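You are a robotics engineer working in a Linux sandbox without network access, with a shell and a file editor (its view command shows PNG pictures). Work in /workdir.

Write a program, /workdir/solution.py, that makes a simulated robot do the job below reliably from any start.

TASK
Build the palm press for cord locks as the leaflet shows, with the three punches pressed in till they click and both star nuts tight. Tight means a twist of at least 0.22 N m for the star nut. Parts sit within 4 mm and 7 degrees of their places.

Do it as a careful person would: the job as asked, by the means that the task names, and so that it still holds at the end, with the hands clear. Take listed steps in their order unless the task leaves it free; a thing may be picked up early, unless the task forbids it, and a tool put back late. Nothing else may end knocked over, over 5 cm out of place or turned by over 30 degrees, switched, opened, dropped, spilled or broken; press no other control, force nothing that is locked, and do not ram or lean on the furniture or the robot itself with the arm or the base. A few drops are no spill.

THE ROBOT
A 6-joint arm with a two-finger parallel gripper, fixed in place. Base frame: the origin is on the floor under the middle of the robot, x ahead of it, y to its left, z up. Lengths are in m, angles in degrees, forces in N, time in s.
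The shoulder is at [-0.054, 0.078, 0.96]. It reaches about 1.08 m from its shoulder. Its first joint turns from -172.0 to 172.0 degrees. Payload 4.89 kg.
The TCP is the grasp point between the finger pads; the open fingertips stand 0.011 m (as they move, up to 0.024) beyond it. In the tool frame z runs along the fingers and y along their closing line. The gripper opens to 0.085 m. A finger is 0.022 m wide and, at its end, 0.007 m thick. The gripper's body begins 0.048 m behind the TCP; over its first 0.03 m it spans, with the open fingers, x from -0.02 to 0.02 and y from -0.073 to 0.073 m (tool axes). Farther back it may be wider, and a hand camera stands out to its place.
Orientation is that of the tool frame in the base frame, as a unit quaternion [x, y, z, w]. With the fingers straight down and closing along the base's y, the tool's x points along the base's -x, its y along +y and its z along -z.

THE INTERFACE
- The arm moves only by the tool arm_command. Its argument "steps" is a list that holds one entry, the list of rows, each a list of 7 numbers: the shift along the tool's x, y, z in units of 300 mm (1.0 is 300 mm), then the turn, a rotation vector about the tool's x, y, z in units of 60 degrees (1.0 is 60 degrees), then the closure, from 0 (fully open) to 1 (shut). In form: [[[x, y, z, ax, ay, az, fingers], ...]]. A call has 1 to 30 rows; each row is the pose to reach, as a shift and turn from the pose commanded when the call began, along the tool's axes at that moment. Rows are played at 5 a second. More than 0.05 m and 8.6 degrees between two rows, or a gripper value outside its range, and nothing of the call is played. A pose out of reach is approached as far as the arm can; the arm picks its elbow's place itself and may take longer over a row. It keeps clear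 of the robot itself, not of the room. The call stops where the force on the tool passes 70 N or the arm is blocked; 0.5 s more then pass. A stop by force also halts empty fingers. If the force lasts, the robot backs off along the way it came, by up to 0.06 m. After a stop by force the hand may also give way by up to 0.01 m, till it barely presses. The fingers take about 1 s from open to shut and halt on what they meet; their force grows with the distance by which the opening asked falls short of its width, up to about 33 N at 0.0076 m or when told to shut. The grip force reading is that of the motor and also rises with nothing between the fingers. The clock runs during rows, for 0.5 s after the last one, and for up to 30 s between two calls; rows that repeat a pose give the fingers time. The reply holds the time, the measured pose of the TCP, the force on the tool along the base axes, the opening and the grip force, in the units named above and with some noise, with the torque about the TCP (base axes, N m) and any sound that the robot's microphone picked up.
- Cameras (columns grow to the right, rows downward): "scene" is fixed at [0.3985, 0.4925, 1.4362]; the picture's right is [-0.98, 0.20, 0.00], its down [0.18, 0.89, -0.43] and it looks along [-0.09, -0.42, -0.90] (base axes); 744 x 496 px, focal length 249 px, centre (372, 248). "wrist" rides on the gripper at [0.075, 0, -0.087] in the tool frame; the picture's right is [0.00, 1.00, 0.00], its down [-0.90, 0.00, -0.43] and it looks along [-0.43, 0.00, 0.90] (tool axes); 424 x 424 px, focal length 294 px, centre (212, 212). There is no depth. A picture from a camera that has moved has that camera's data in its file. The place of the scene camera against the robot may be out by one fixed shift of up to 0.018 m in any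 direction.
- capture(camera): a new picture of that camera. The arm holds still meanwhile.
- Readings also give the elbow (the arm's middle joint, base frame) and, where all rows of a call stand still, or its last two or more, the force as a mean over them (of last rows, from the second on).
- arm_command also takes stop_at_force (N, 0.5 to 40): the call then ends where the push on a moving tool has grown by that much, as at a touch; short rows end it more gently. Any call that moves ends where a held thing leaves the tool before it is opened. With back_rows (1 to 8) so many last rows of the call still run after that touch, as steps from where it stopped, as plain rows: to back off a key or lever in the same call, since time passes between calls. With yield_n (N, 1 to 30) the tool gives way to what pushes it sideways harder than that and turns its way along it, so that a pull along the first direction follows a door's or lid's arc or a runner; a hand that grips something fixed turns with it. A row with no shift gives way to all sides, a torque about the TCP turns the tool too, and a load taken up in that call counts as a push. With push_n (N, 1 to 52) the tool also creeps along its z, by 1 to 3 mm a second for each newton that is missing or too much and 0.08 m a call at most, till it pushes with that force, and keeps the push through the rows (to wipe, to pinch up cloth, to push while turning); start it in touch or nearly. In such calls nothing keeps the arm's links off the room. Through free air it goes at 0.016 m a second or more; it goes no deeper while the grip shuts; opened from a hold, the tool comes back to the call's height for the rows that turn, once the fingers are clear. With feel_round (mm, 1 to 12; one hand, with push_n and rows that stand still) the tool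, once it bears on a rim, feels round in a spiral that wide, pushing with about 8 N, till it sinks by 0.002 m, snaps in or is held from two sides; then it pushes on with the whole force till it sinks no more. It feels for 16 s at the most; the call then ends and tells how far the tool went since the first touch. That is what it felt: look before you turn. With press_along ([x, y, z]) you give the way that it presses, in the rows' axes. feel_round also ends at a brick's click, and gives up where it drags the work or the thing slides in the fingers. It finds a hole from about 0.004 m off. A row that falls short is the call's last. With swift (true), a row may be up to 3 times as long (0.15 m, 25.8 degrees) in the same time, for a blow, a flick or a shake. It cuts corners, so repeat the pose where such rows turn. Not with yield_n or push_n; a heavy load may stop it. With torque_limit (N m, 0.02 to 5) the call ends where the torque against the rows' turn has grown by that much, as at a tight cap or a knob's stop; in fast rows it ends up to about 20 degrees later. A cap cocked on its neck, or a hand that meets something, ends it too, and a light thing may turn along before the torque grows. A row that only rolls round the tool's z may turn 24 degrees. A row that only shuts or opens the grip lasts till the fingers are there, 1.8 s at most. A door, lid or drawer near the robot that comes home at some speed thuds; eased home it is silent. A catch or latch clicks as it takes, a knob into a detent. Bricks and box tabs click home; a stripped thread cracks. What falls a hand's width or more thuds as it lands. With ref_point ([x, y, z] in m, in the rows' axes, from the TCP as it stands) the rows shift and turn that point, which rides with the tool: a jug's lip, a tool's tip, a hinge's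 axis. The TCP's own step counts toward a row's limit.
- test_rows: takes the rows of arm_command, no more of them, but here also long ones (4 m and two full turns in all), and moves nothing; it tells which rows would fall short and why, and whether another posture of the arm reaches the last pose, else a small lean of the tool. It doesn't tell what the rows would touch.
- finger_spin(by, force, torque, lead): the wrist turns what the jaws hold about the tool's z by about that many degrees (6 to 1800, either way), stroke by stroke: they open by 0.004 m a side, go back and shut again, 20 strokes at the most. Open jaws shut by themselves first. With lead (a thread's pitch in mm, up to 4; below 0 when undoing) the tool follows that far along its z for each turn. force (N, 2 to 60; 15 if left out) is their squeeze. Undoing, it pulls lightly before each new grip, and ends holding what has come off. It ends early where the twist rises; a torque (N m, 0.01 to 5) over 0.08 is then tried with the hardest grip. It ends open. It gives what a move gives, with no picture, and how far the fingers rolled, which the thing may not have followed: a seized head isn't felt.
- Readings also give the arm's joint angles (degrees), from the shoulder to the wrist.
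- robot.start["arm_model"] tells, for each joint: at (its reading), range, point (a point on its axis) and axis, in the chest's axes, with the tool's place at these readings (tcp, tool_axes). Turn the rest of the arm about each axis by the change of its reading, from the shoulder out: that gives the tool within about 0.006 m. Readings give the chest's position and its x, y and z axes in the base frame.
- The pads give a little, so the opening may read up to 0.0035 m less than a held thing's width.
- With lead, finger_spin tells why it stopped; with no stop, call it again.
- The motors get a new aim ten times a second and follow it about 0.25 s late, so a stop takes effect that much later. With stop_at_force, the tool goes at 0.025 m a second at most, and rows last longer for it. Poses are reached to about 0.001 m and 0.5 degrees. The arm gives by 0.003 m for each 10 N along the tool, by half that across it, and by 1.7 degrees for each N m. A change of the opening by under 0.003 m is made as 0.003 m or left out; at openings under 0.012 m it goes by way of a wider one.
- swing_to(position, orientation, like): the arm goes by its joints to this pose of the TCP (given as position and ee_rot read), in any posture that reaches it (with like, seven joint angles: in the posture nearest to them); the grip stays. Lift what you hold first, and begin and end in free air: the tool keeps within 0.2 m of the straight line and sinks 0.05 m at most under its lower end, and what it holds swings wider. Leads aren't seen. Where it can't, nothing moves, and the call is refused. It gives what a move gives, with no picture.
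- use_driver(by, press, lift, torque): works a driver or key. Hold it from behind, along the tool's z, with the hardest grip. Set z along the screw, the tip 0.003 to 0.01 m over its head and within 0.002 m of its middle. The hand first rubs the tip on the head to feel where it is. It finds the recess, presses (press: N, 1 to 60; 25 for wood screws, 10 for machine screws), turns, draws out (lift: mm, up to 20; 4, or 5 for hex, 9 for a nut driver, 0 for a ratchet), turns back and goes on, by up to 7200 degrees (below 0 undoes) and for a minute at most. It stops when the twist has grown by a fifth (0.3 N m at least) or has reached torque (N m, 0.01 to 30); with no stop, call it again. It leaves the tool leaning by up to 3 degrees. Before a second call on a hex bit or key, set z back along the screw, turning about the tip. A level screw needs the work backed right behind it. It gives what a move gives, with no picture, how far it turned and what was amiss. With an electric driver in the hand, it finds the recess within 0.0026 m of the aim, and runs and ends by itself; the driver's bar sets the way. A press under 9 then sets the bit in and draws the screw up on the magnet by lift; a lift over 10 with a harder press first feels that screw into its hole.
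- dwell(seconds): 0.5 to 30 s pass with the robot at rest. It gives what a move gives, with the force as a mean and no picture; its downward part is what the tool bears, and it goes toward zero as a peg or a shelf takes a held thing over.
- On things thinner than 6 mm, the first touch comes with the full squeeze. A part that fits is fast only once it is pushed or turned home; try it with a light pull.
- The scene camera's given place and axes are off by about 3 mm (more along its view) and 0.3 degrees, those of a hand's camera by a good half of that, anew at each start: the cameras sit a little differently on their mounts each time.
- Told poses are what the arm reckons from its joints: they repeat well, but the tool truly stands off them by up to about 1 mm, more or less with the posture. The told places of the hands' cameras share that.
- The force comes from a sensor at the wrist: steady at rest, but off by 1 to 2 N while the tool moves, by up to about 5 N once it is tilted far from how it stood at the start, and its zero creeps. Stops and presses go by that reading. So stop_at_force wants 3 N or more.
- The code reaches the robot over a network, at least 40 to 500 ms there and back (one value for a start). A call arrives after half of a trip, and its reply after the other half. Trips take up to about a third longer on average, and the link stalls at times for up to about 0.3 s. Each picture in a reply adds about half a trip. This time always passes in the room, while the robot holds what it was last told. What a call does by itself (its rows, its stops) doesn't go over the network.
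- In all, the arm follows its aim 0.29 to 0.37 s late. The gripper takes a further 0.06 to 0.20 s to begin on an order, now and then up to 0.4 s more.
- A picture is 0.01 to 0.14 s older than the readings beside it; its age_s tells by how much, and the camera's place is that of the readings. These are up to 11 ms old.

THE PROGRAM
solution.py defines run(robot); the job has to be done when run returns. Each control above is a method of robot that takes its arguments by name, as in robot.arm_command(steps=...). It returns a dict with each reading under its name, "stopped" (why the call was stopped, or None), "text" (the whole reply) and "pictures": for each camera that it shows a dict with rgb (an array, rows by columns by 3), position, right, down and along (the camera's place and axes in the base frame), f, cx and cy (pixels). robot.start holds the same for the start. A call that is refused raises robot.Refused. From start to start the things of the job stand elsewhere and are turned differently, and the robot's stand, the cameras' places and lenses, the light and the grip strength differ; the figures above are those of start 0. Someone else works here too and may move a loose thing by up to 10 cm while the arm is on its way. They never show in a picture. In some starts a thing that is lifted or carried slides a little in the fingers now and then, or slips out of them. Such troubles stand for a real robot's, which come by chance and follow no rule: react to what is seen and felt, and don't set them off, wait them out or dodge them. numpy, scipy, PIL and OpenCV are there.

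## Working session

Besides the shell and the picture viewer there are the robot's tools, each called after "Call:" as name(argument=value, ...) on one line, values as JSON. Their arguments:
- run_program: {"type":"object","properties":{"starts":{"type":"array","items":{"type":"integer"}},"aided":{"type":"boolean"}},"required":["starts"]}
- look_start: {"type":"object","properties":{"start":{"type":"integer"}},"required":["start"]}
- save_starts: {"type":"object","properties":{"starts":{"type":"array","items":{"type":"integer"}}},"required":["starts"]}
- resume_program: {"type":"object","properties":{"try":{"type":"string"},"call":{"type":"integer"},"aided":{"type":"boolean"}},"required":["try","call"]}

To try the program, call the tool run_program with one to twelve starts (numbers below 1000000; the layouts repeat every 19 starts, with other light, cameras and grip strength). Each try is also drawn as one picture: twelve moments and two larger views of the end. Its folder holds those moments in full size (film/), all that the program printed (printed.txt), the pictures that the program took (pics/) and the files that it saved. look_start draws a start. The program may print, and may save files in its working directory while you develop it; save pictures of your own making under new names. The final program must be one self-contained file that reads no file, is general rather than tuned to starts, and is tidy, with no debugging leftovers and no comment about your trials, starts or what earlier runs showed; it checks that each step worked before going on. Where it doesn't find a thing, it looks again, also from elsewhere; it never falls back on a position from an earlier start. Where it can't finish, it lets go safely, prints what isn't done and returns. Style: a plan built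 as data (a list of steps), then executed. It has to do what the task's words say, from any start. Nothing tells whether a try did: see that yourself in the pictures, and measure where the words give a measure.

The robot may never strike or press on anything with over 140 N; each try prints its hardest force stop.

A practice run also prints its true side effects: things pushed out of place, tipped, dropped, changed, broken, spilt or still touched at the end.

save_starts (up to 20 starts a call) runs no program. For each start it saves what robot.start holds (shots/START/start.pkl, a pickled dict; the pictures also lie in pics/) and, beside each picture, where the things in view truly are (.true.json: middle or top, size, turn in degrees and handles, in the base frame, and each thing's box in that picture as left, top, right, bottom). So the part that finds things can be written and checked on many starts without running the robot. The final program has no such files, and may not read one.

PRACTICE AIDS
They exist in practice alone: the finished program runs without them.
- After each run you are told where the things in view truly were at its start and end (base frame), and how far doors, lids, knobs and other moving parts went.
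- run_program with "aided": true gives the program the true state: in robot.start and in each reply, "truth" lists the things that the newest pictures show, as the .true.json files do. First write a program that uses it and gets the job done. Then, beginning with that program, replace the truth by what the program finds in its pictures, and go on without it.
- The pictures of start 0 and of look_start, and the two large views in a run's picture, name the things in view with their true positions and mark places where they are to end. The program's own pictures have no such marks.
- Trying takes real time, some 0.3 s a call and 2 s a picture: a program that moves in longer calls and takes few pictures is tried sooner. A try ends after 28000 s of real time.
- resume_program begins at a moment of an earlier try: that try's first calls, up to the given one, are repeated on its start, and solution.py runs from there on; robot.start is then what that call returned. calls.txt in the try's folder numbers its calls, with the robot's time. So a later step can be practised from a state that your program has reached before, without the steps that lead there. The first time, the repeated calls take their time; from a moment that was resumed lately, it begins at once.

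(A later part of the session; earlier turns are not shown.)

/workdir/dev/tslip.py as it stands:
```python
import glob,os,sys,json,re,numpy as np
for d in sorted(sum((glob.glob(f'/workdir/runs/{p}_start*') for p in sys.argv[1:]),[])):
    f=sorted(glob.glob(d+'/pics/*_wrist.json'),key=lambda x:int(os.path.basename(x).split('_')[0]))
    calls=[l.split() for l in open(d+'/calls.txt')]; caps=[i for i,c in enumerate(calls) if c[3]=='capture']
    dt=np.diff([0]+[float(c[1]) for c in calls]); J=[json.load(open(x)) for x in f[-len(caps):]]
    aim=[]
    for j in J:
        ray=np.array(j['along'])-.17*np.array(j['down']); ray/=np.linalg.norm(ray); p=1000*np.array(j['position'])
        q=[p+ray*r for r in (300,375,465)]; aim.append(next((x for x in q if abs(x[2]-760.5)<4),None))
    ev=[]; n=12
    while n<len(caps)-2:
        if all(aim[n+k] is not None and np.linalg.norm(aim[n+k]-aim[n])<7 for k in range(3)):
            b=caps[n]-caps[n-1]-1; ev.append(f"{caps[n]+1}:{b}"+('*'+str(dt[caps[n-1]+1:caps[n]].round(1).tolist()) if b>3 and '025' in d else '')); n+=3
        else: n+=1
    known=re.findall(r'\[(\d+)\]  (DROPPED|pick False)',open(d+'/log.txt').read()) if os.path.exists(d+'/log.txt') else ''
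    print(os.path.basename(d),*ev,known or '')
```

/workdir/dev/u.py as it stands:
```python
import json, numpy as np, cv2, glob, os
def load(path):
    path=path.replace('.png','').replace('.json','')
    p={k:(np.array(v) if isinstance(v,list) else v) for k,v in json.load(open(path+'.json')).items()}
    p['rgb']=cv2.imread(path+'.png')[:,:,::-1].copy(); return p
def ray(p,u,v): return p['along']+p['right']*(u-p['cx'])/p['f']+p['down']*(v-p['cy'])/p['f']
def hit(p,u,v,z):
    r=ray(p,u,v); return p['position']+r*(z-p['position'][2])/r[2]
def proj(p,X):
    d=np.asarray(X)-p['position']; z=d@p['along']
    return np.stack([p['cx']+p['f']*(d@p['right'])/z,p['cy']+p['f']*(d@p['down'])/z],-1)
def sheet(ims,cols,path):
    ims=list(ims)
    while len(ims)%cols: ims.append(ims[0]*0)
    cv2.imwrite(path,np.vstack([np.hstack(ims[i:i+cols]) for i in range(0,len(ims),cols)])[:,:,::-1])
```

Call:
run_program(starts=[147,148,149,150,151,152,153,154,155,156,157,158], aided=false)

```text
start 147: the program ran to its end; ended at 1706 s after 458 calls; force stops 0; side effects: none; picture: runs/026_start147/film.png
truly, at the start (base frame, m): red ram bar middle [0.63, 0.3, 0.755], turned -90.0 degrees; blue bridge middle [0.864, 0.457, 0.755], turned -87.0 degrees; nest cup middle [0.762, 0.515, 0.76], turned 70.0 degrees; nest cup middle [0.753, 0.462, 0.76], turned -27.0 degrees; nest cup middle [0.877, 0.201, 0.755], turned -24.0 degrees; stop collar middle [0.694, 0.559, 0.754], turned -114.0 degrees; die spring middle [0.562, 0.605, 0.752], turned -88.0 degrees; guide bush middle [0.729, 0.11, 0.759], turned 81.0 degrees; stop collar middle [0.689, 0.611, 0.754], turned 114.0 degrees; die spring middle [0.741, 0.613, 0.767], turned 26.0 degrees; guide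 bush middle [0.571, -0.041, 0.753], turned 94.0 degrees; push rod middle [0.694, 0.006, 0.792], turned 107.0 degrees; punch middle [0.933, 0.342, 0.749], turned 75.0 degrees; punch middle [0.882, 0.13, 0.749], turned -139.0 degrees; punch middle [0.847, 0.034, 0.758], turned -60.0 degrees; star nut middle [0.624, 0.07, 0.757], turned -116.0 degrees
truly, at the end (base frame, m): red ram bar middle [0.73, 0.3, 0.82], turned -90.0 degrees; blue bridge middle [0.73, 0.3, 0.873], turned -89.0 degrees; nest cup middle [0.73, 0.3, 0.77], turned -168.0 degrees; nest cup middle [0.729, 0.339, 0.77], turned -147.0 degrees; nest cup middle [0.73, 0.259, 0.77], turned -120.0 degrees; stop collar middle [0.73, 0.377, 0.772], turned -45.0 degrees; die spring middle [0.73, 0.223, 0.796], turned 51.0 degrees; guide bush middle [0.731, 0.222, 0.825], turned -49.0 degrees; stop collar middle [0.731, 0.222, 0.772], turned -162.0 degrees; die spring middle [0.731, 0.377, 0.796], turned -19.0 degrees; guide bush middle [0.729, 0.378, 0.825], turned 100.0 degrees; push rod middle [0.731, 0.301, 0.879], turned -152.0 degrees; punch middle [0.73, 0.34, 0.82], turned -65.0 degrees; punch middle [0.73, 0.3, 0.82], turned 176.0 degrees; punch middle [0.73, 0.26, 0.82], turned 142.0 degrees; star nut middle [0.73, 0.222, 0.887], turned -44.0 degrees
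The press is built.

start 148: the program ran to its end; ended at 1750 s after 477 calls; force stops 0; side effects: none; picture: runs/026_start148/film.png
truly, at the start (base frame, m): red ram bar middle [0.448, 0.329, 0.755], turned 91.0 degrees; blue bridge middle [0.756, 0.146, 0.752], turned -14.0 degrees; nest cup middle [0.548, 0.532, 0.76], turned 145.0 degrees; nest cup middle [0.46, 0.462, 0.76], turned 51.0 degrees; nest cup middle [0.7, 0.447, 0.76], turned 65.0 degrees; stop collar middle [0.48, 0.522, 0.754], turned 154.0 degrees; die spring middle [0.6, 0.431, 0.767], turned -120.0 degrees; guide bush middle [0.42, 0.083, 0.753], turned -90.0 degrees; stop collar middle [0.544, 0.475, 0.754], turned -72.0 degrees; die spring middle [0.521, 0.583, 0.767], turned 141.0 degrees; guide bush middle [0.531, 0.014, 0.759], turned -102.0 degrees; push rod middle [0.604, -0.053, 0.792], turned 93.0 degrees; punch middle [0.685, 0.055, 0.758], turned -38.0 degrees; punch middle [0.755, -0.03, 0.749], turned 110.0 degrees; punch middle [0.694, -0.009, 0.758], turned 139.0 degrees; star nut middle [0.503, 0.395, 0.757], turned 160.0 degrees
truly, at the end (base frame, m): red ram bar middle [0.58, 0.251, 0.82], turned 90.0 degrees; blue bridge middle [0.579, 0.251, 0.873], turned 90.0 degrees; nest cup middle [0.579, 0.251, 0.77], turned -96.0 degrees; nest cup middle [0.579, 0.29, 0.77], turned 7.0 degrees; nest cup middle [0.579, 0.211, 0.77], turned -101.0 degrees; stop collar middle [0.58, 0.173, 0.772], turned 135.0 degrees; die spring middle [0.581, 0.173, 0.796], turned -7.0 degrees; guide bush middle [0.58, 0.329, 0.825], turned 137.0 degrees; stop collar middle [0.58, 0.329, 0.772], turned 99.0 degrees; die spring middle [0.581, 0.328, 0.796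], turned 49.0 degrees; guide bush middle [0.58, 0.173, 0.825], turned -13.0 degrees; push rod middle [0.578, 0.251, 0.879], turned -176.0 degrees; punch middle [0.58, 0.291, 0.82], turned -81.0 degrees; punch middle [0.58, 0.251, 0.82], turned 172.0 degrees; punch middle [0.58, 0.211, 0.82], turned 171.0 degrees; star nut middle [0.579, 0.173, 0.887], turned -101.0 degrees
The press is built.

start 149: the program ran to its end; ended at 1630 s after 493 calls; force stops 0; side effects: none; picture: runs/026_start149/film.png
truly, at the start (base frame, m): red ram bar middle [0.63, 0.2, 0.755], turned -90.0 degrees; blue bridge middle [0.83, 0.2, 0.755], turned -90.0 degrees; nest cup middle [0.733, 0.579, 0.754], turned -179.0 degrees; nest cup middle [0.734, 0.411, 0.76], turned 171.0 degrees; nest cup middle [0.831, 0.486, 0.76], turned 114.0 degrees; stop collar middle [0.723, 0.455, 0.754], turned 85.0 degrees; die spring middle [0.629, 0.409, 0.767], turned 66.0 degrees; guide bush middle [0.761, -0.01, 0.759], turned -179.0 degrees; stop collar middle [0.685, 0.545, 0.754], turned 116.0 degrees; die spring middle [0.79, 0.569, 0.752], turned -176.0 degrees; guide bush middle [0.623, -0.061, 0.759], turned 179.0 degrees; push rod middle [0.756, -0.108, 0.792], turned -142.0 degrees; punch middle [0.848, 0.327, 0.758], turned -41.0 degrees; punch middle [0.888, 0.199, 0.749], turned 13.0 degrees; punch middle [0.896, 0.01, 0.749], turned 87.0 degrees; star nut middle [0.752, 0.059, 0.757], turned -49.0 degrees
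truly, at the end (base frame, m): red ram bar middle [0.73, 0.2, 0.82], turned -90.0 degrees; blue bridge middle [0.731, 0.2, 0.873], turned -90.0 degrees; nest cup middle [0.729, 0.16, 0.77], turned 135.0 degrees; nest cup middle [0.731, 0.239, 0.77], turned -23.0 degrees; nest cup middle [0.73, 0.199, 0.77], turned -135.0 degrees; stop collar middle [0.73, 0.122, 0.772], turned 139.0 degrees; die spring middle [0.731, 0.123, 0.796], turned 169.0 degrees; guide bush middle [0.731, 0.278, 0.825], turned -81.0 degrees; stop collar middle [0.731, 0.278, 0.772], turned 53.0 degrees; guide bush middle [0.73, 0.122, 0.825], turned -93.0 degrees; push rod middle [0.731, 0.199, 0.879], turned -60.0 degrees; punch middle [0.731, 0.24, 0.82], turned -57.0 degrees; punch middle [0.73, 0.2, 0.82], turned 6.0 degrees; punch middle [0.73, 0.16, 0.82], turned 55.0 degrees; star nut middle [0.73, 0.278, 0.887], turned -102.0 degrees; star nut middle [0.73, 0.122, 0.887], turned 18.0 degrees
The press is built.

start 150: the program ran to its end; ended at 1636 s after 460 calls; force stops 0; side effects: none; picture: runs/026_start150/film.png
truly, at the start (base frame, m): red ram bar middle [0.53, 0.3, 0.755], turned -90.0 degrees; blue bridge middle [0.788, 0.351, 0.753], turned 158.0 degrees; nest cup middle [0.554, 0.44, 0.76], turned 115.0 degrees; nest cup middle [0.628, 0.545, 0.76], turned -84.0 degrees; nest cup middle [0.832, 0.466, 0.751], turned 56.0 degrees; stop collar middle [0.569, 0.542, 0.754], turned -136.0 degrees; die spring middle [0.629, 0.602, 0.767], turned -110.0 degrees; guide bush middle [0.594, -0.034, 0.759], turned -65.0 degrees; die spring middle [0.739, 0.636, 0.767], turned -144.0 degrees; guide bush middle [0.455, 0.148, 0.75], turned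 13.0 degrees; push rod middle [0.654, 0.012, 0.792], turned -168.0 degrees; punch middle [0.772, 0.259, 0.753], turned -11.0 degrees; punch middle [0.746, 0.085, 0.758], turned 64.0 degrees; punch middle [0.75, 0.005, 0.758], turned 21.0 degrees; star nut middle [0.532, -0.021, 0.757], turned -56.0 degrees; star nut middle [0.624, 0.128, 0.757], turned 151.0 degrees
truly, at the end (base frame, m): red ram bar middle [0.631, 0.301, 0.82], turned -90.0 degrees; blue bridge middle [0.631, 0.301, 0.873], turned 90.0 degrees; nest cup middle [0.631, 0.341, 0.77], turned -5.0 degrees; nest cup middle [0.631, 0.26, 0.77], turned 158.0 degrees; nest cup middle [0.631, 0.301, 0.77], turned 175.0 degrees; stop collar middle [0.631, 0.378, 0.772], turned -69.0 degrees; die spring middle [0.631, 0.222, 0.796], turned 65.0 degrees; guide bush middle [0.631, 0.223, 0.825], turned 25.0 degrees; stop collar middle [0.63, 0.222, 0.772], turned 139.0 degrees; die spring middle [0.631, 0.378, 0.796], turned 155.0 degrees; guide bush middle [0.631, 0.378, 0.825], turned -45.0 degrees; push rod middle [0.632, 0.3, 0.879], turned -71.0 degrees; punch middle [0.631, 0.301, 0.82], turned -93.0 degrees; punch middle [0.631, 0.261, 0.82], turned 142.0 degrees; punch middle [0.632, 0.341, 0.82], turned -49.0 degrees; star nut middle [0.63, 0.222, 0.887], turned 20.0 degrees
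The press is built.

start 151: the program ran to its end; ended at 1663 s after 455 calls; force stops 0; side effects: none; picture: runs/026_start151/film.png
truly, at the start (base frame, m): red ram bar middle [0.652, 0.299, 0.755], turned 89.0 degrees; blue bridge middle [0.873, 0.298, 0.753], turned 83.0 degrees; nest cup middle [0.631, 0.481, 0.76], turned 52.0 degrees; nest cup middle [0.693, 0.527, 0.76], turned 152.0 degrees; nest cup middle [0.809, 0.298, 0.76], turned -5.0 degrees; stop collar middle [0.841, 0.597, 0.754], turned -138.0 degrees; die spring middle [0.605, 0.434, 0.767], turned 95.0 degrees; guide bush middle [0.719, -0.093, 0.759], turned 20.0 degrees; stop collar middle [0.715, 0.48, 0.754], turned -95.0 degrees; die spring middle [0.642, 0.564, 0.767], turned 81.0 degrees; guide bush middle [0.637, -0.083, 0.759], turned -6.0 degrees; push rod middle [0.643, 0.014, 0.792], turned -18.0 degrees; punch middle [0.921, 0.164, 0.749], turned 109.0 degrees; punch middle [0.91, 0.087, 0.749], turned -134.0 degrees; punch middle [0.847, 0.104, 0.758], turned 89.0 degrees; star nut middle [0.705, -0.011, 0.757], turned -33.0 degrees
truly, at the end (base frame, m): red ram bar middle [0.73, 0.249, 0.82], turned 90.0 degrees; blue bridge middle [0.729, 0.25, 0.873], turned 90.0 degrees; nest cup middle [0.729, 0.29, 0.77], turned -70.0 degrees; nest cup middle [0.729, 0.249, 0.77], turned -87.0 degrees; nest cup middle [0.729, 0.209, 0.77], turned 114.0 degrees; stop collar middle [0.73, 0.171, 0.772], turned -40.0 degrees; die spring middle [0.729, 0.33, 0.796], turned 111.0 degrees; guide bush middle [0.73, 0.328, 0.825], turned 100.0 degrees; stop collar middle [0.73, 0.328, 0.772], turned -11.0 degrees; die spring middle [0.729, 0.17, 0.796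], turned 57.0 degrees; guide bush middle [0.73, 0.172, 0.825], turned 49.0 degrees; push rod middle [0.73, 0.249, 0.879], turned -156.0 degrees; punch middle [0.73, 0.249, 0.82], turned 161.0 degrees; punch middle [0.73, 0.209, 0.82], turned 118.0 degrees; punch middle [0.73, 0.289, 0.82], turned -48.0 degrees; star nut middle [0.73, 0.328, 0.887], turned -105.0 degrees
The press is built.

start 152: the program ran to its end; ended at 1596 s after 412 calls; force stops 0; side effects: none; picture: runs/026_start152/film.png
truly, at the start (base frame, m): red ram bar middle [0.58, 0.3, 0.755], turned -90.0 degrees; blue bridge middle [0.82, 0.417, 0.754], turned -71.0 degrees; nest cup middle [0.66, 0.607, 0.76], turned 12.0 degrees; nest cup middle [0.583, 0.647, 0.76], turned 75.0 degrees; nest cup middle [0.888, 0.286, 0.751], turned 10.0 degrees; stop collar middle [0.674, 0.54, 0.754], turned 89.0 degrees; die spring middle [0.799, 0.642, 0.767], turned -166.0 degrees; guide bush middle [0.499, 0.01, 0.75], turned -74.0 degrees; stop collar middle [0.692, 0.467, 0.754], turned -159.0 degrees; die spring middle [0.564, 0.498, 0.767], turned -40.0 degrees; guide bush middle [0.715, -0.002, 0.759], turned -164.0 degrees; push rod middle [0.648, 0.008, 0.792], turned -10.0 degrees; punch middle [0.804, 0.042, 0.758], turned -8.0 degrees; punch middle [0.839, 0.273, 0.749], turned -6.0 degrees; star nut middle [0.567, 0.442, 0.757], turned -135.0 degrees; star nut middle [0.679, 0.079, 0.757], turned 146.0 degrees
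truly, at the end (base frame, m): red ram bar middle [0.681, 0.301, 0.82], turned -91.0 degrees; blue bridge middle [0.681, 0.301, 0.873], turned -90.0 degrees; nest cup middle [0.681, 0.301, 0.77], turned 134.0 degrees; nest cup middle [0.681, 0.261, 0.77], turned -165.0 degrees; nest cup middle [0.68, 0.341, 0.77], turned -108.0 degrees; stop collar middle [0.68, 0.223, 0.772], turned 48.0 degrees; die spring middle [0.681, 0.378, 0.796], turned 169.0 degrees; guide bush middle [0.68, 0.223, 0.825], turned 33.0 degrees; stop collar middle [0.681, 0.378, 0.772], turned -105.0 degrees; die spring middle [0.679, 0.221, 0.796], turned 58.0 degrees; guide bush middle [0.681, 0.378, 0.825], turned -76.0 degrees; push rod middle [0.682, 0.302, 0.879], turned 97.0 degrees; punch middle [0.681, 0.341, 0.82], turned 77.0 degrees; punch middle [0.681, 0.301, 0.82], turned -41.0 degrees; punch middle [0.681, 0.261, 0.82], turned 101.0 degrees; star nut middle [0.68, 0.222, 0.887], turned 17.0 degrees
The press is built.

start 153: the program ran to its end; ended at 1703 s after 512 calls; force stops 0; side effects: none; picture: runs/026_start153/film.png
truly, at the start (base frame, m): red ram bar middle [0.68, 0.3, 0.755], turned -90.0 degrees; blue bridge middle [0.941, 0.087, 0.752], turned -124.0 degrees; nest cup middle [0.67, 0.663, 0.755], turned 120.0 degrees; nest cup middle [0.826, 0.48, 0.76], turned -36.0 degrees; nest cup middle [0.995, 0.25, 0.751], turned 25.0 degrees; stop collar middle [0.742, 0.633, 0.754], turned -10.0 degrees; die spring middle [0.76, 0.546, 0.767], turned -69.0 degrees; guide bush middle [0.802, 0.163, 0.759], turned 144.0 degrees; stop collar middle [0.684, 0.571, 0.754], turned -54.0 degrees; die spring middle [0.872, 0.629, 0.767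], turned 126.0 degrees; guide bush middle [0.759, -0.044, 0.759], turned -24.0 degrees; push rod middle [0.76, 0.017, 0.792], turned -104.0 degrees; punch middle [0.906, 0.341, 0.758], turned -5.0 degrees; punch middle [0.961, 0.339, 0.749], turned -153.0 degrees; punch middle [0.85, 0.03, 0.765], turned -90.0 degrees; star nut middle [0.674, 0.005, 0.757], turned -165.0 degrees
truly, at the end (base frame, m): red ram bar middle [0.78, 0.299, 0.82], turned -90.0 degrees; blue bridge middle [0.78, 0.3, 0.873], turned -90.0 degrees; nest cup middle [0.78, 0.299, 0.77], turned 21.0 degrees; nest cup middle [0.779, 0.259, 0.77], turned -20.0 degrees; nest cup middle [0.779, 0.34, 0.77], turned 99.0 degrees; stop collar middle [0.78, 0.378, 0.772], turned 18.0 degrees; die spring middle [0.78, 0.22, 0.796], turned -2.0 degrees; guide bush middle [0.78, 0.222, 0.825], turned -79.0 degrees; stop collar middle [0.78, 0.221, 0.772], turned -111.0 degrees; die spring middle [0.779, 0.377, 0.796], turned -90.0 degrees; guide bush middle [0.78, 0.378, 0.825], turned -21.0 degrees; push rod middle [0.78, 0.3, 0.879], turned -27.0 degrees; punch middle [0.78, 0.299, 0.82], turned 168.0 degrees; punch middle [0.78, 0.259, 0.82], turned -169.0 degrees; punch middle [0.78, 0.339, 0.82], turned -79.0 degrees; star nut middle [0.78, 0.222, 0.887], turned -104.0 degrees
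The press is built.

start 154: the program ran to its end; ended at 1627 s after 455 calls; force stops 0; side effects: none; picture: runs/026_start154/film.png
truly, at the start (base frame, m): red ram bar middle [0.5, 0.357, 0.755], turned 89.0 degrees; blue bridge middle [0.767, 0.328, 0.755], turned 65.0 degrees; nest cup middle [0.588, 0.44, 0.76], turned 5.0 degrees; nest cup middle [0.607, 0.644, 0.76], turned 125.0 degrees; nest cup middle [0.712, 0.538, 0.76], turned -136.0 degrees; stop collar middle [0.563, 0.549, 0.754], turned 61.0 degrees; die spring middle [0.715, 0.625, 0.767], turned -1.0 degrees; guide bush middle [0.552, 0.075, 0.759], turned 121.0 degrees; stop collar middle [0.763, 0.629, 0.754], turned -123.0 degrees; die spring middle [0.608, 0.598, 0.767], turned -91.0 degrees; guide bush middle [0.446, 0.043, 0.75], turned 106.0 degrees; push rod middle [0.629, 0.13, 0.792], turned 147.0 degrees; punch middle [0.741, 0.149, 0.758], turned 26.0 degrees; punch middle [0.803, 0.191, 0.749], turned 147.0 degrees; punch middle [0.747, 0.1, 0.758], turned -130.0 degrees; star nut middle [0.525, 0.182, 0.757], turned 75.0 degrees
truly, at the end (base frame, m): red ram bar middle [0.631, 0.3, 0.82], turned 90.0 degrees; blue bridge middle [0.631, 0.3, 0.873], turned 90.0 degrees; nest cup middle [0.631, 0.3, 0.77], turned 126.0 degrees; nest cup middle [0.63, 0.261, 0.77], turned -163.0 degrees; nest cup middle [0.63, 0.341, 0.77], turned 92.0 degrees; stop collar middle [0.631, 0.222, 0.772], turned 41.0 degrees; die spring middle [0.632, 0.377, 0.796], turned -133.0 degrees; guide bush middle [0.63, 0.222, 0.825], turned -150.0 degrees; stop collar middle [0.631, 0.377, 0.772], turned -49.0 degrees; die spring middle [0.628, 0.223, 0.796], turned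 -82.0 degrees; guide bush middle [0.631, 0.378, 0.825], turned -151.0 degrees; push rod middle [0.631, 0.3, 0.879], turned -111.0 degrees; punch middle [0.631, 0.34, 0.82], turned -65.0 degrees; punch middle [0.631, 0.3, 0.82], turned -101.0 degrees; punch middle [0.631, 0.26, 0.82], turned 12.0 degrees; star nut middle [0.63, 0.222, 0.887], turned 7.0 degrees
The press is built.

start 155: the program ran to its end; ended at 1571 s after 416 calls; force stops 0; side effects: none; picture: runs/026_start155/film.png
truly, at the start (base frame, m): red ram bar middle [0.63, 0.2, 0.755], turned -90.0 degrees; blue bridge middle [0.83, 0.2, 0.755], turned -90.0 degrees; nest cup middle [0.605, 0.391, 0.76], turned -157.0 degrees; nest cup middle [0.762, 0.474, 0.76], turned -73.0 degrees; nest cup middle [0.826, 0.438, 0.76], turned -156.0 degrees; stop collar middle [0.685, 0.519, 0.754], turned 83.0 degrees; die spring middle [0.616, 0.33, 0.767], turned 58.0 degrees; guide bush middle [0.75, -0.013, 0.759], turned 40.0 degrees; stop collar middle [0.845, 0.521, 0.754], turned 153.0 degrees; die spring middle [0.602, 0.521, 0.767], turned 34.0 degrees; guide bush middle [0.767, -0.141, 0.759], turned -164.0 degrees; push rod middle [0.661, -0.13, 0.792], turned 177.0 degrees; punch middle [0.879, 0.246, 0.749], turned 42.0 degrees; punch middle [0.916, -0.001, 0.749], turned 93.0 degrees; punch middle [0.91, -0.02, 0.749], turned -161.0 degrees; star nut middle [0.584, 0.026, 0.752], turned -44.0 degrees
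truly, at the end (base frame, m): red ram bar middle [0.731, 0.2, 0.82], turned -90.0 degrees; blue bridge middle [0.731, 0.2, 0.873], turned -90.0 degrees; nest cup middle [0.731, 0.24, 0.77], turned -159.0 degrees; nest cup middle [0.731, 0.159, 0.77], turned 45.0 degrees; nest cup middle [0.73, 0.2, 0.77], turned -37.0 degrees; stop collar middle [0.73, 0.278, 0.772], turned 83.0 degrees; die spring middle [0.729, 0.122, 0.796], turned 36.0 degrees; guide bush middle [0.731, 0.122, 0.825], turned 130.0 degrees; stop collar middle [0.73, 0.122, 0.772], turned 35.0 degrees; die spring middle [0.73, 0.279, 0.796], turned -78.0 degrees; guide bush middle [0.731, 0.278, 0.825], turned -93.0 degrees; push rod middle [0.731, 0.2, 0.879], turned 24.0 degrees; punch middle [0.731, 0.2, 0.82], turned 131.0 degrees; punch middle [0.731, 0.24, 0.82], turned -109.0 degrees; punch middle [0.731, 0.16, 0.82], turned 153.0 degrees; star nut middle [0.73, 0.122, 0.887], turned 16.0 degrees
The press is built.

start 156: the program ran to its end; ended at 1533 s after 440 calls; force stops 0; side effects: none; picture: runs/026_start156/film.png
truly, at the start (base frame, m): red ram bar middle [0.53, 0.25, 0.755], turned -90.0 degrees; blue bridge middle [0.77, 0.277, 0.753], turned 87.0 degrees; nest cup middle [0.576, 0.395, 0.76], turned -104.0 degrees; nest cup middle [0.677, 0.611, 0.756], turned 116.0 degrees; nest cup middle [0.837, 0.201, 0.751], turned -108.0 degrees; stop collar middle [0.56, 0.606, 0.752], turned 74.0 degrees; die spring middle [0.635, 0.476, 0.767], turned 136.0 degrees; guide bush middle [0.54, -0.083, 0.759], turned 10.0 degrees; stop collar middle [0.621, 0.532, 0.754], turned -56.0 degrees; die spring middle [0.475, 0.433, 0.752], turned 87.0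 degrees; guide bush middle [0.567, 0.028, 0.759], turned 2.0 degrees; push rod middle [0.614, -0.09, 0.792], turned 100.0 degrees; punch middle [0.74, 0.146, 0.758], turned -157.0 degrees; punch middle [0.704, 0.259, 0.758], turned 19.0 degrees; punch middle [0.795, 0.072, 0.749], turned -57.0 degrees; star nut middle [0.578, 0.085, 0.757], turned -74.0 degrees
truly, at the end (base frame, m): red ram bar middle [0.631, 0.249, 0.82], turned -90.0 degrees; blue bridge middle [0.63, 0.25, 0.873], turned 90.0 degrees; nest cup middle [0.63, 0.249, 0.77], turned 15.0 degrees; nest cup middle [0.63, 0.289, 0.77], turned 145.0 degrees; nest cup middle [0.63, 0.21, 0.77], turned 131.0 degrees; stop collar middle [0.631, 0.328, 0.772], turned 103.0 degrees; guide bush middle [0.631, 0.328, 0.825], turned -8.0 degrees; stop collar middle [0.63, 0.171, 0.772], turned 36.0 degrees; die spring middle [0.632, 0.172, 0.796], turned 22.0 degrees; guide bush middle [0.631, 0.172, 0.825], turned 103.0 degrees; push rod middle [0.63, 0.25, 0.879], turned -69.0 degrees; punch middle [0.631, 0.249, 0.82], turned -178.0 degrees; punch middle [0.631, 0.289, 0.82], turned -57.0 degrees; punch middle [0.631, 0.209, 0.82], turned 142.0 degrees; star nut middle [0.63, 0.328, 0.887], turned -52.0 degrees; star nut middle [0.63, 0.172, 0.887], turned 76.0 degrees
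The press is built.

start 157: the program ran to its end; ended at 1484 s after 419 calls; force stops 0; side effects: none; picture: runs/026_start157/film.png
truly, at the start (base frame, m): red ram bar middle [0.58, 0.25, 0.755], turned -90.0 degrees; blue bridge middle [0.846, 0.344, 0.753], turned 139.0 degrees; nest cup middle [0.772, 0.58, 0.76], turned 36.0 degrees; nest cup middle [0.627, 0.612, 0.755], turned -67.0 degrees; nest cup middle [0.805, 0.516, 0.76], turned 45.0 degrees; stop collar middle [0.667, 0.418, 0.754], turned 180.0 degrees; die spring middle [0.584, 0.387, 0.767], turned -75.0 degrees; guide bush middle [0.584, 0.081, 0.759], turned -148.0 degrees; stop collar middle [0.706, 0.577, 0.754], turned -132.0 degrees; die spring middle [0.73, 0.423, 0.767], turned 63.0 degrees; guide bush middle [0.686, 0.094, 0.759], turned 175.0 degrees; push rod middle [0.75, -0.07, 0.792], turned -90.0 degrees; punch middle [0.882, 0.158, 0.749], turned 18.0 degrees; punch middle [0.764, 0.169, 0.758], turned 7.0 degrees; punch middle [0.853, 0.036, 0.749], turned 120.0 degrees; star nut middle [0.644, -0.111, 0.752], turned -113.0 degrees
truly, at the end (base frame, m): red ram bar middle [0.681, 0.25, 0.82], turned -90.0 degrees; blue bridge middle [0.68, 0.251, 0.873], turned 90.0 degrees; nest cup middle [0.68, 0.211, 0.77], turned -71.0 degrees; nest cup middle [0.681, 0.29, 0.77], turned -53.0 degrees; nest cup middle [0.681, 0.249, 0.77], turned 165.0 degrees; stop collar middle [0.681, 0.172, 0.772], turned -118.0 degrees; die spring middle [0.681, 0.174, 0.796], turned 137.0 degrees; guide bush middle [0.681, 0.172, 0.825], turned -60.0 degrees; stop collar middle [0.68, 0.328, 0.772], turned -93.0 degrees; die spring middle [0.681, 0.329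, 0.796], turned -30.0 degrees; guide bush middle [0.681, 0.328, 0.825], turned 32.0 degrees; push rod middle [0.681, 0.251, 0.879], turned -10.0 degrees; punch middle [0.681, 0.21, 0.82], turned 76.0 degrees; punch middle [0.681, 0.25, 0.82], turned 158.0 degrees; punch middle [0.681, 0.29, 0.82], turned 100.0 degrees; star nut middle [0.68, 0.172, 0.887], turned 18.0 degrees
The press is built.

start 158: the program ran to its end; ended at 1478 s after 404 calls; force stops 0; side effects: none; picture: runs/026_start158/film.png
truly, at the start (base frame, m): red ram bar middle [0.539, 0.336, 0.754], turned 106.0 degrees; blue bridge middle [0.863, 0.198, 0.746], turned 93.0 degrees; nest cup middle [0.595, 0.596, 0.76], turned 98.0 degrees; nest cup middle [0.651, 0.482, 0.76], turned -4.0 degrees; nest cup middle [0.84, 0.505, 0.751], turned -159.0 degrees; stop collar middle [0.547, 0.562, 0.754], turned 58.0 degrees; die spring middle [0.715, 0.62, 0.767], turned 123.0 degrees; guide bush middle [0.583, -0.012, 0.759], turned 26.0 degrees; stop collar middle [0.729, 0.537, 0.754], turned 87.0 degrees; die spring middle [0.649, 0.554, 0.767], turned -55.0 degrees; guide bush middle [0.546, 0.042, 0.759], turned -106.0 degrees; push rod middle [0.604, 0.046, 0.792], turned 69.0 degrees; punch middle [0.839, 0.399, 0.749], turned -68.0 degrees; punch middle [0.835, 0.014, 0.749], turned -177.0 degrees; punch middle [0.804, -0.012, 0.758], turned -4.0 degrees; star nut middle [0.691, 0.059, 0.757], turned 52.0 degrees
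truly, at the end (base frame, m): red ram bar middle [0.68, 0.3, 0.82], turned 90.0 degrees; blue bridge middle [0.68, 0.3, 0.873], turned -90.0 degrees; nest cup middle [0.68, 0.299, 0.77], turned -142.0 degrees; nest cup middle [0.68, 0.259, 0.77], turned 114.0 degrees; nest cup middle [0.68, 0.34, 0.77], turned -25.0 degrees; stop collar middle [0.68, 0.379, 0.772], turned 20.0 degrees; die spring middle [0.681, 0.379, 0.796], turned 20.0 degrees; guide bush middle [0.68, 0.378, 0.825], turned 56.0 degrees; stop collar middle [0.68, 0.222, 0.772], turned 25.0 degrees; die spring middle [0.681, 0.221, 0.796], turned 110.0 degrees; guide bush middle [0.68, 0.222, 0.825], turned -14.0 degrees; push rod middle [0.681, 0.299, 0.879], turned 152.0 degrees; punch middle [0.68, 0.3, 0.82], turned -170.0 degrees; punch middle [0.68, 0.26, 0.82], turned 75.0 degrees; punch middle [0.681, 0.34, 0.82], turned -119.0 degrees; star nut middle [0.68, 0.378, 0.887], turned 75.0 degrees
The press is built.
```

```bash
cd /workdir; md5sum solution.py runs/026_start158/solution.py; cd dev; export OMP_NUM_THREADS=1 OPENBLAS_NUM_THREADS=1; python3 tend.py 026 | cut -c1-28 | tr '\n' ';'; echo; python3 tslip.py 026; grep -n -i "truth\|pickle\|open(\|debug\|TODO\|try 0\|start [0-9]" ../solution.py; grep -n "print(" ../solution.py
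```

```text
6a3aabef02d9e02871a6785b6b6a937e  solution.py
6a3aabef02d9e02871a6785b6b6a937e  runs/026_start158/solution.py
026_start147 spins [4, 4] se;026_start148 spins [4, 4] se;026_start149 spins [4, 4] se;026_start150 spins [4, 4] se;026_start151 spins [4, 4] se;026_start152 spins [4, 4] se;026_start153 spins [4, 4] se;026_start154 spins [4, 4] se;026_start155 spins [4, 4] se;026_start156 spins [4, 4] se;026_start157 spins [4, 4] se;026_start158 spins [4, 4] se;
026_start147 
026_start148 160:1 
026_start149 
026_start150 
026_start151 96:1 333:1 
026_start152 
026_start153 140:8 344:8 458:8 
026_start154 35:1 
026_start155 
026_start156 190:1 
026_start157 
026_start158 
1998:        print('The press is built.')
2000:        print(f'Stopped: {reason}. Not done: ' + '; '.join(step[0] for step in steps))
```

View /workdir/view/a.png

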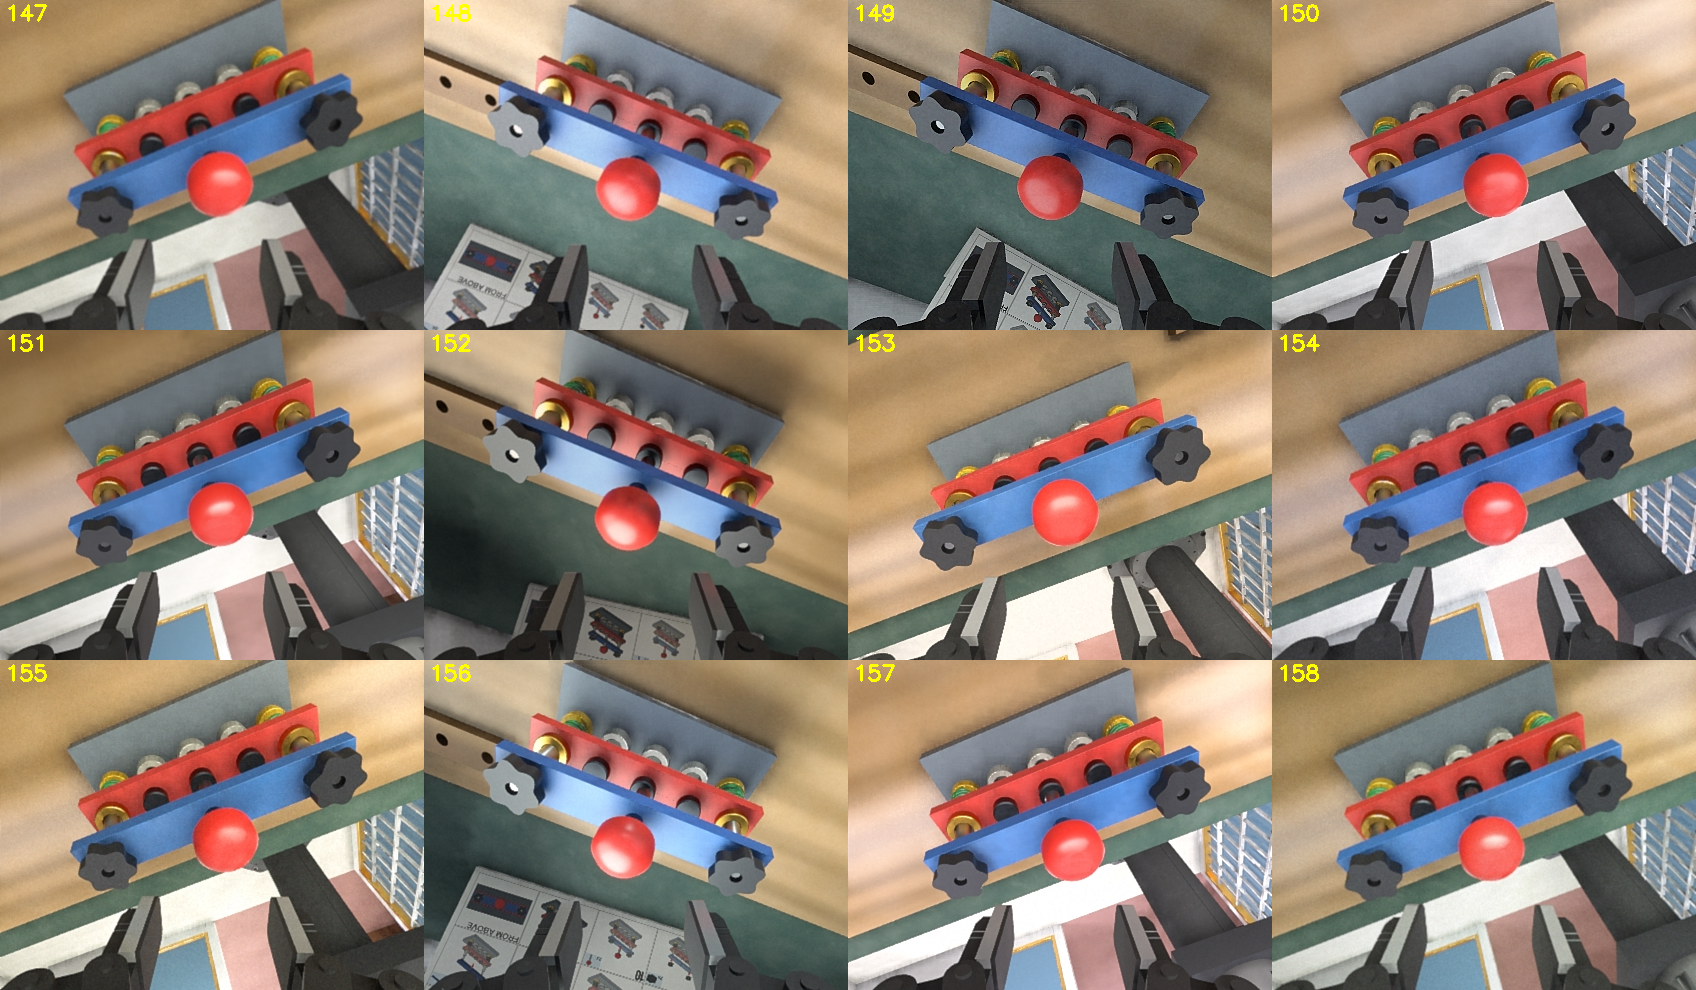

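```bash
cd /workdir && md5sum solution.py && wc -l solution.py && python3 -m py_compile solution.py && echo compiles && grep -nE "open\(|pickle|np\.load|imread|truth" solution.py | head
```

```text
6a3aabef02d9e02871a6785b6b6a937e  solution.py
2001 solution.py
compiles
```

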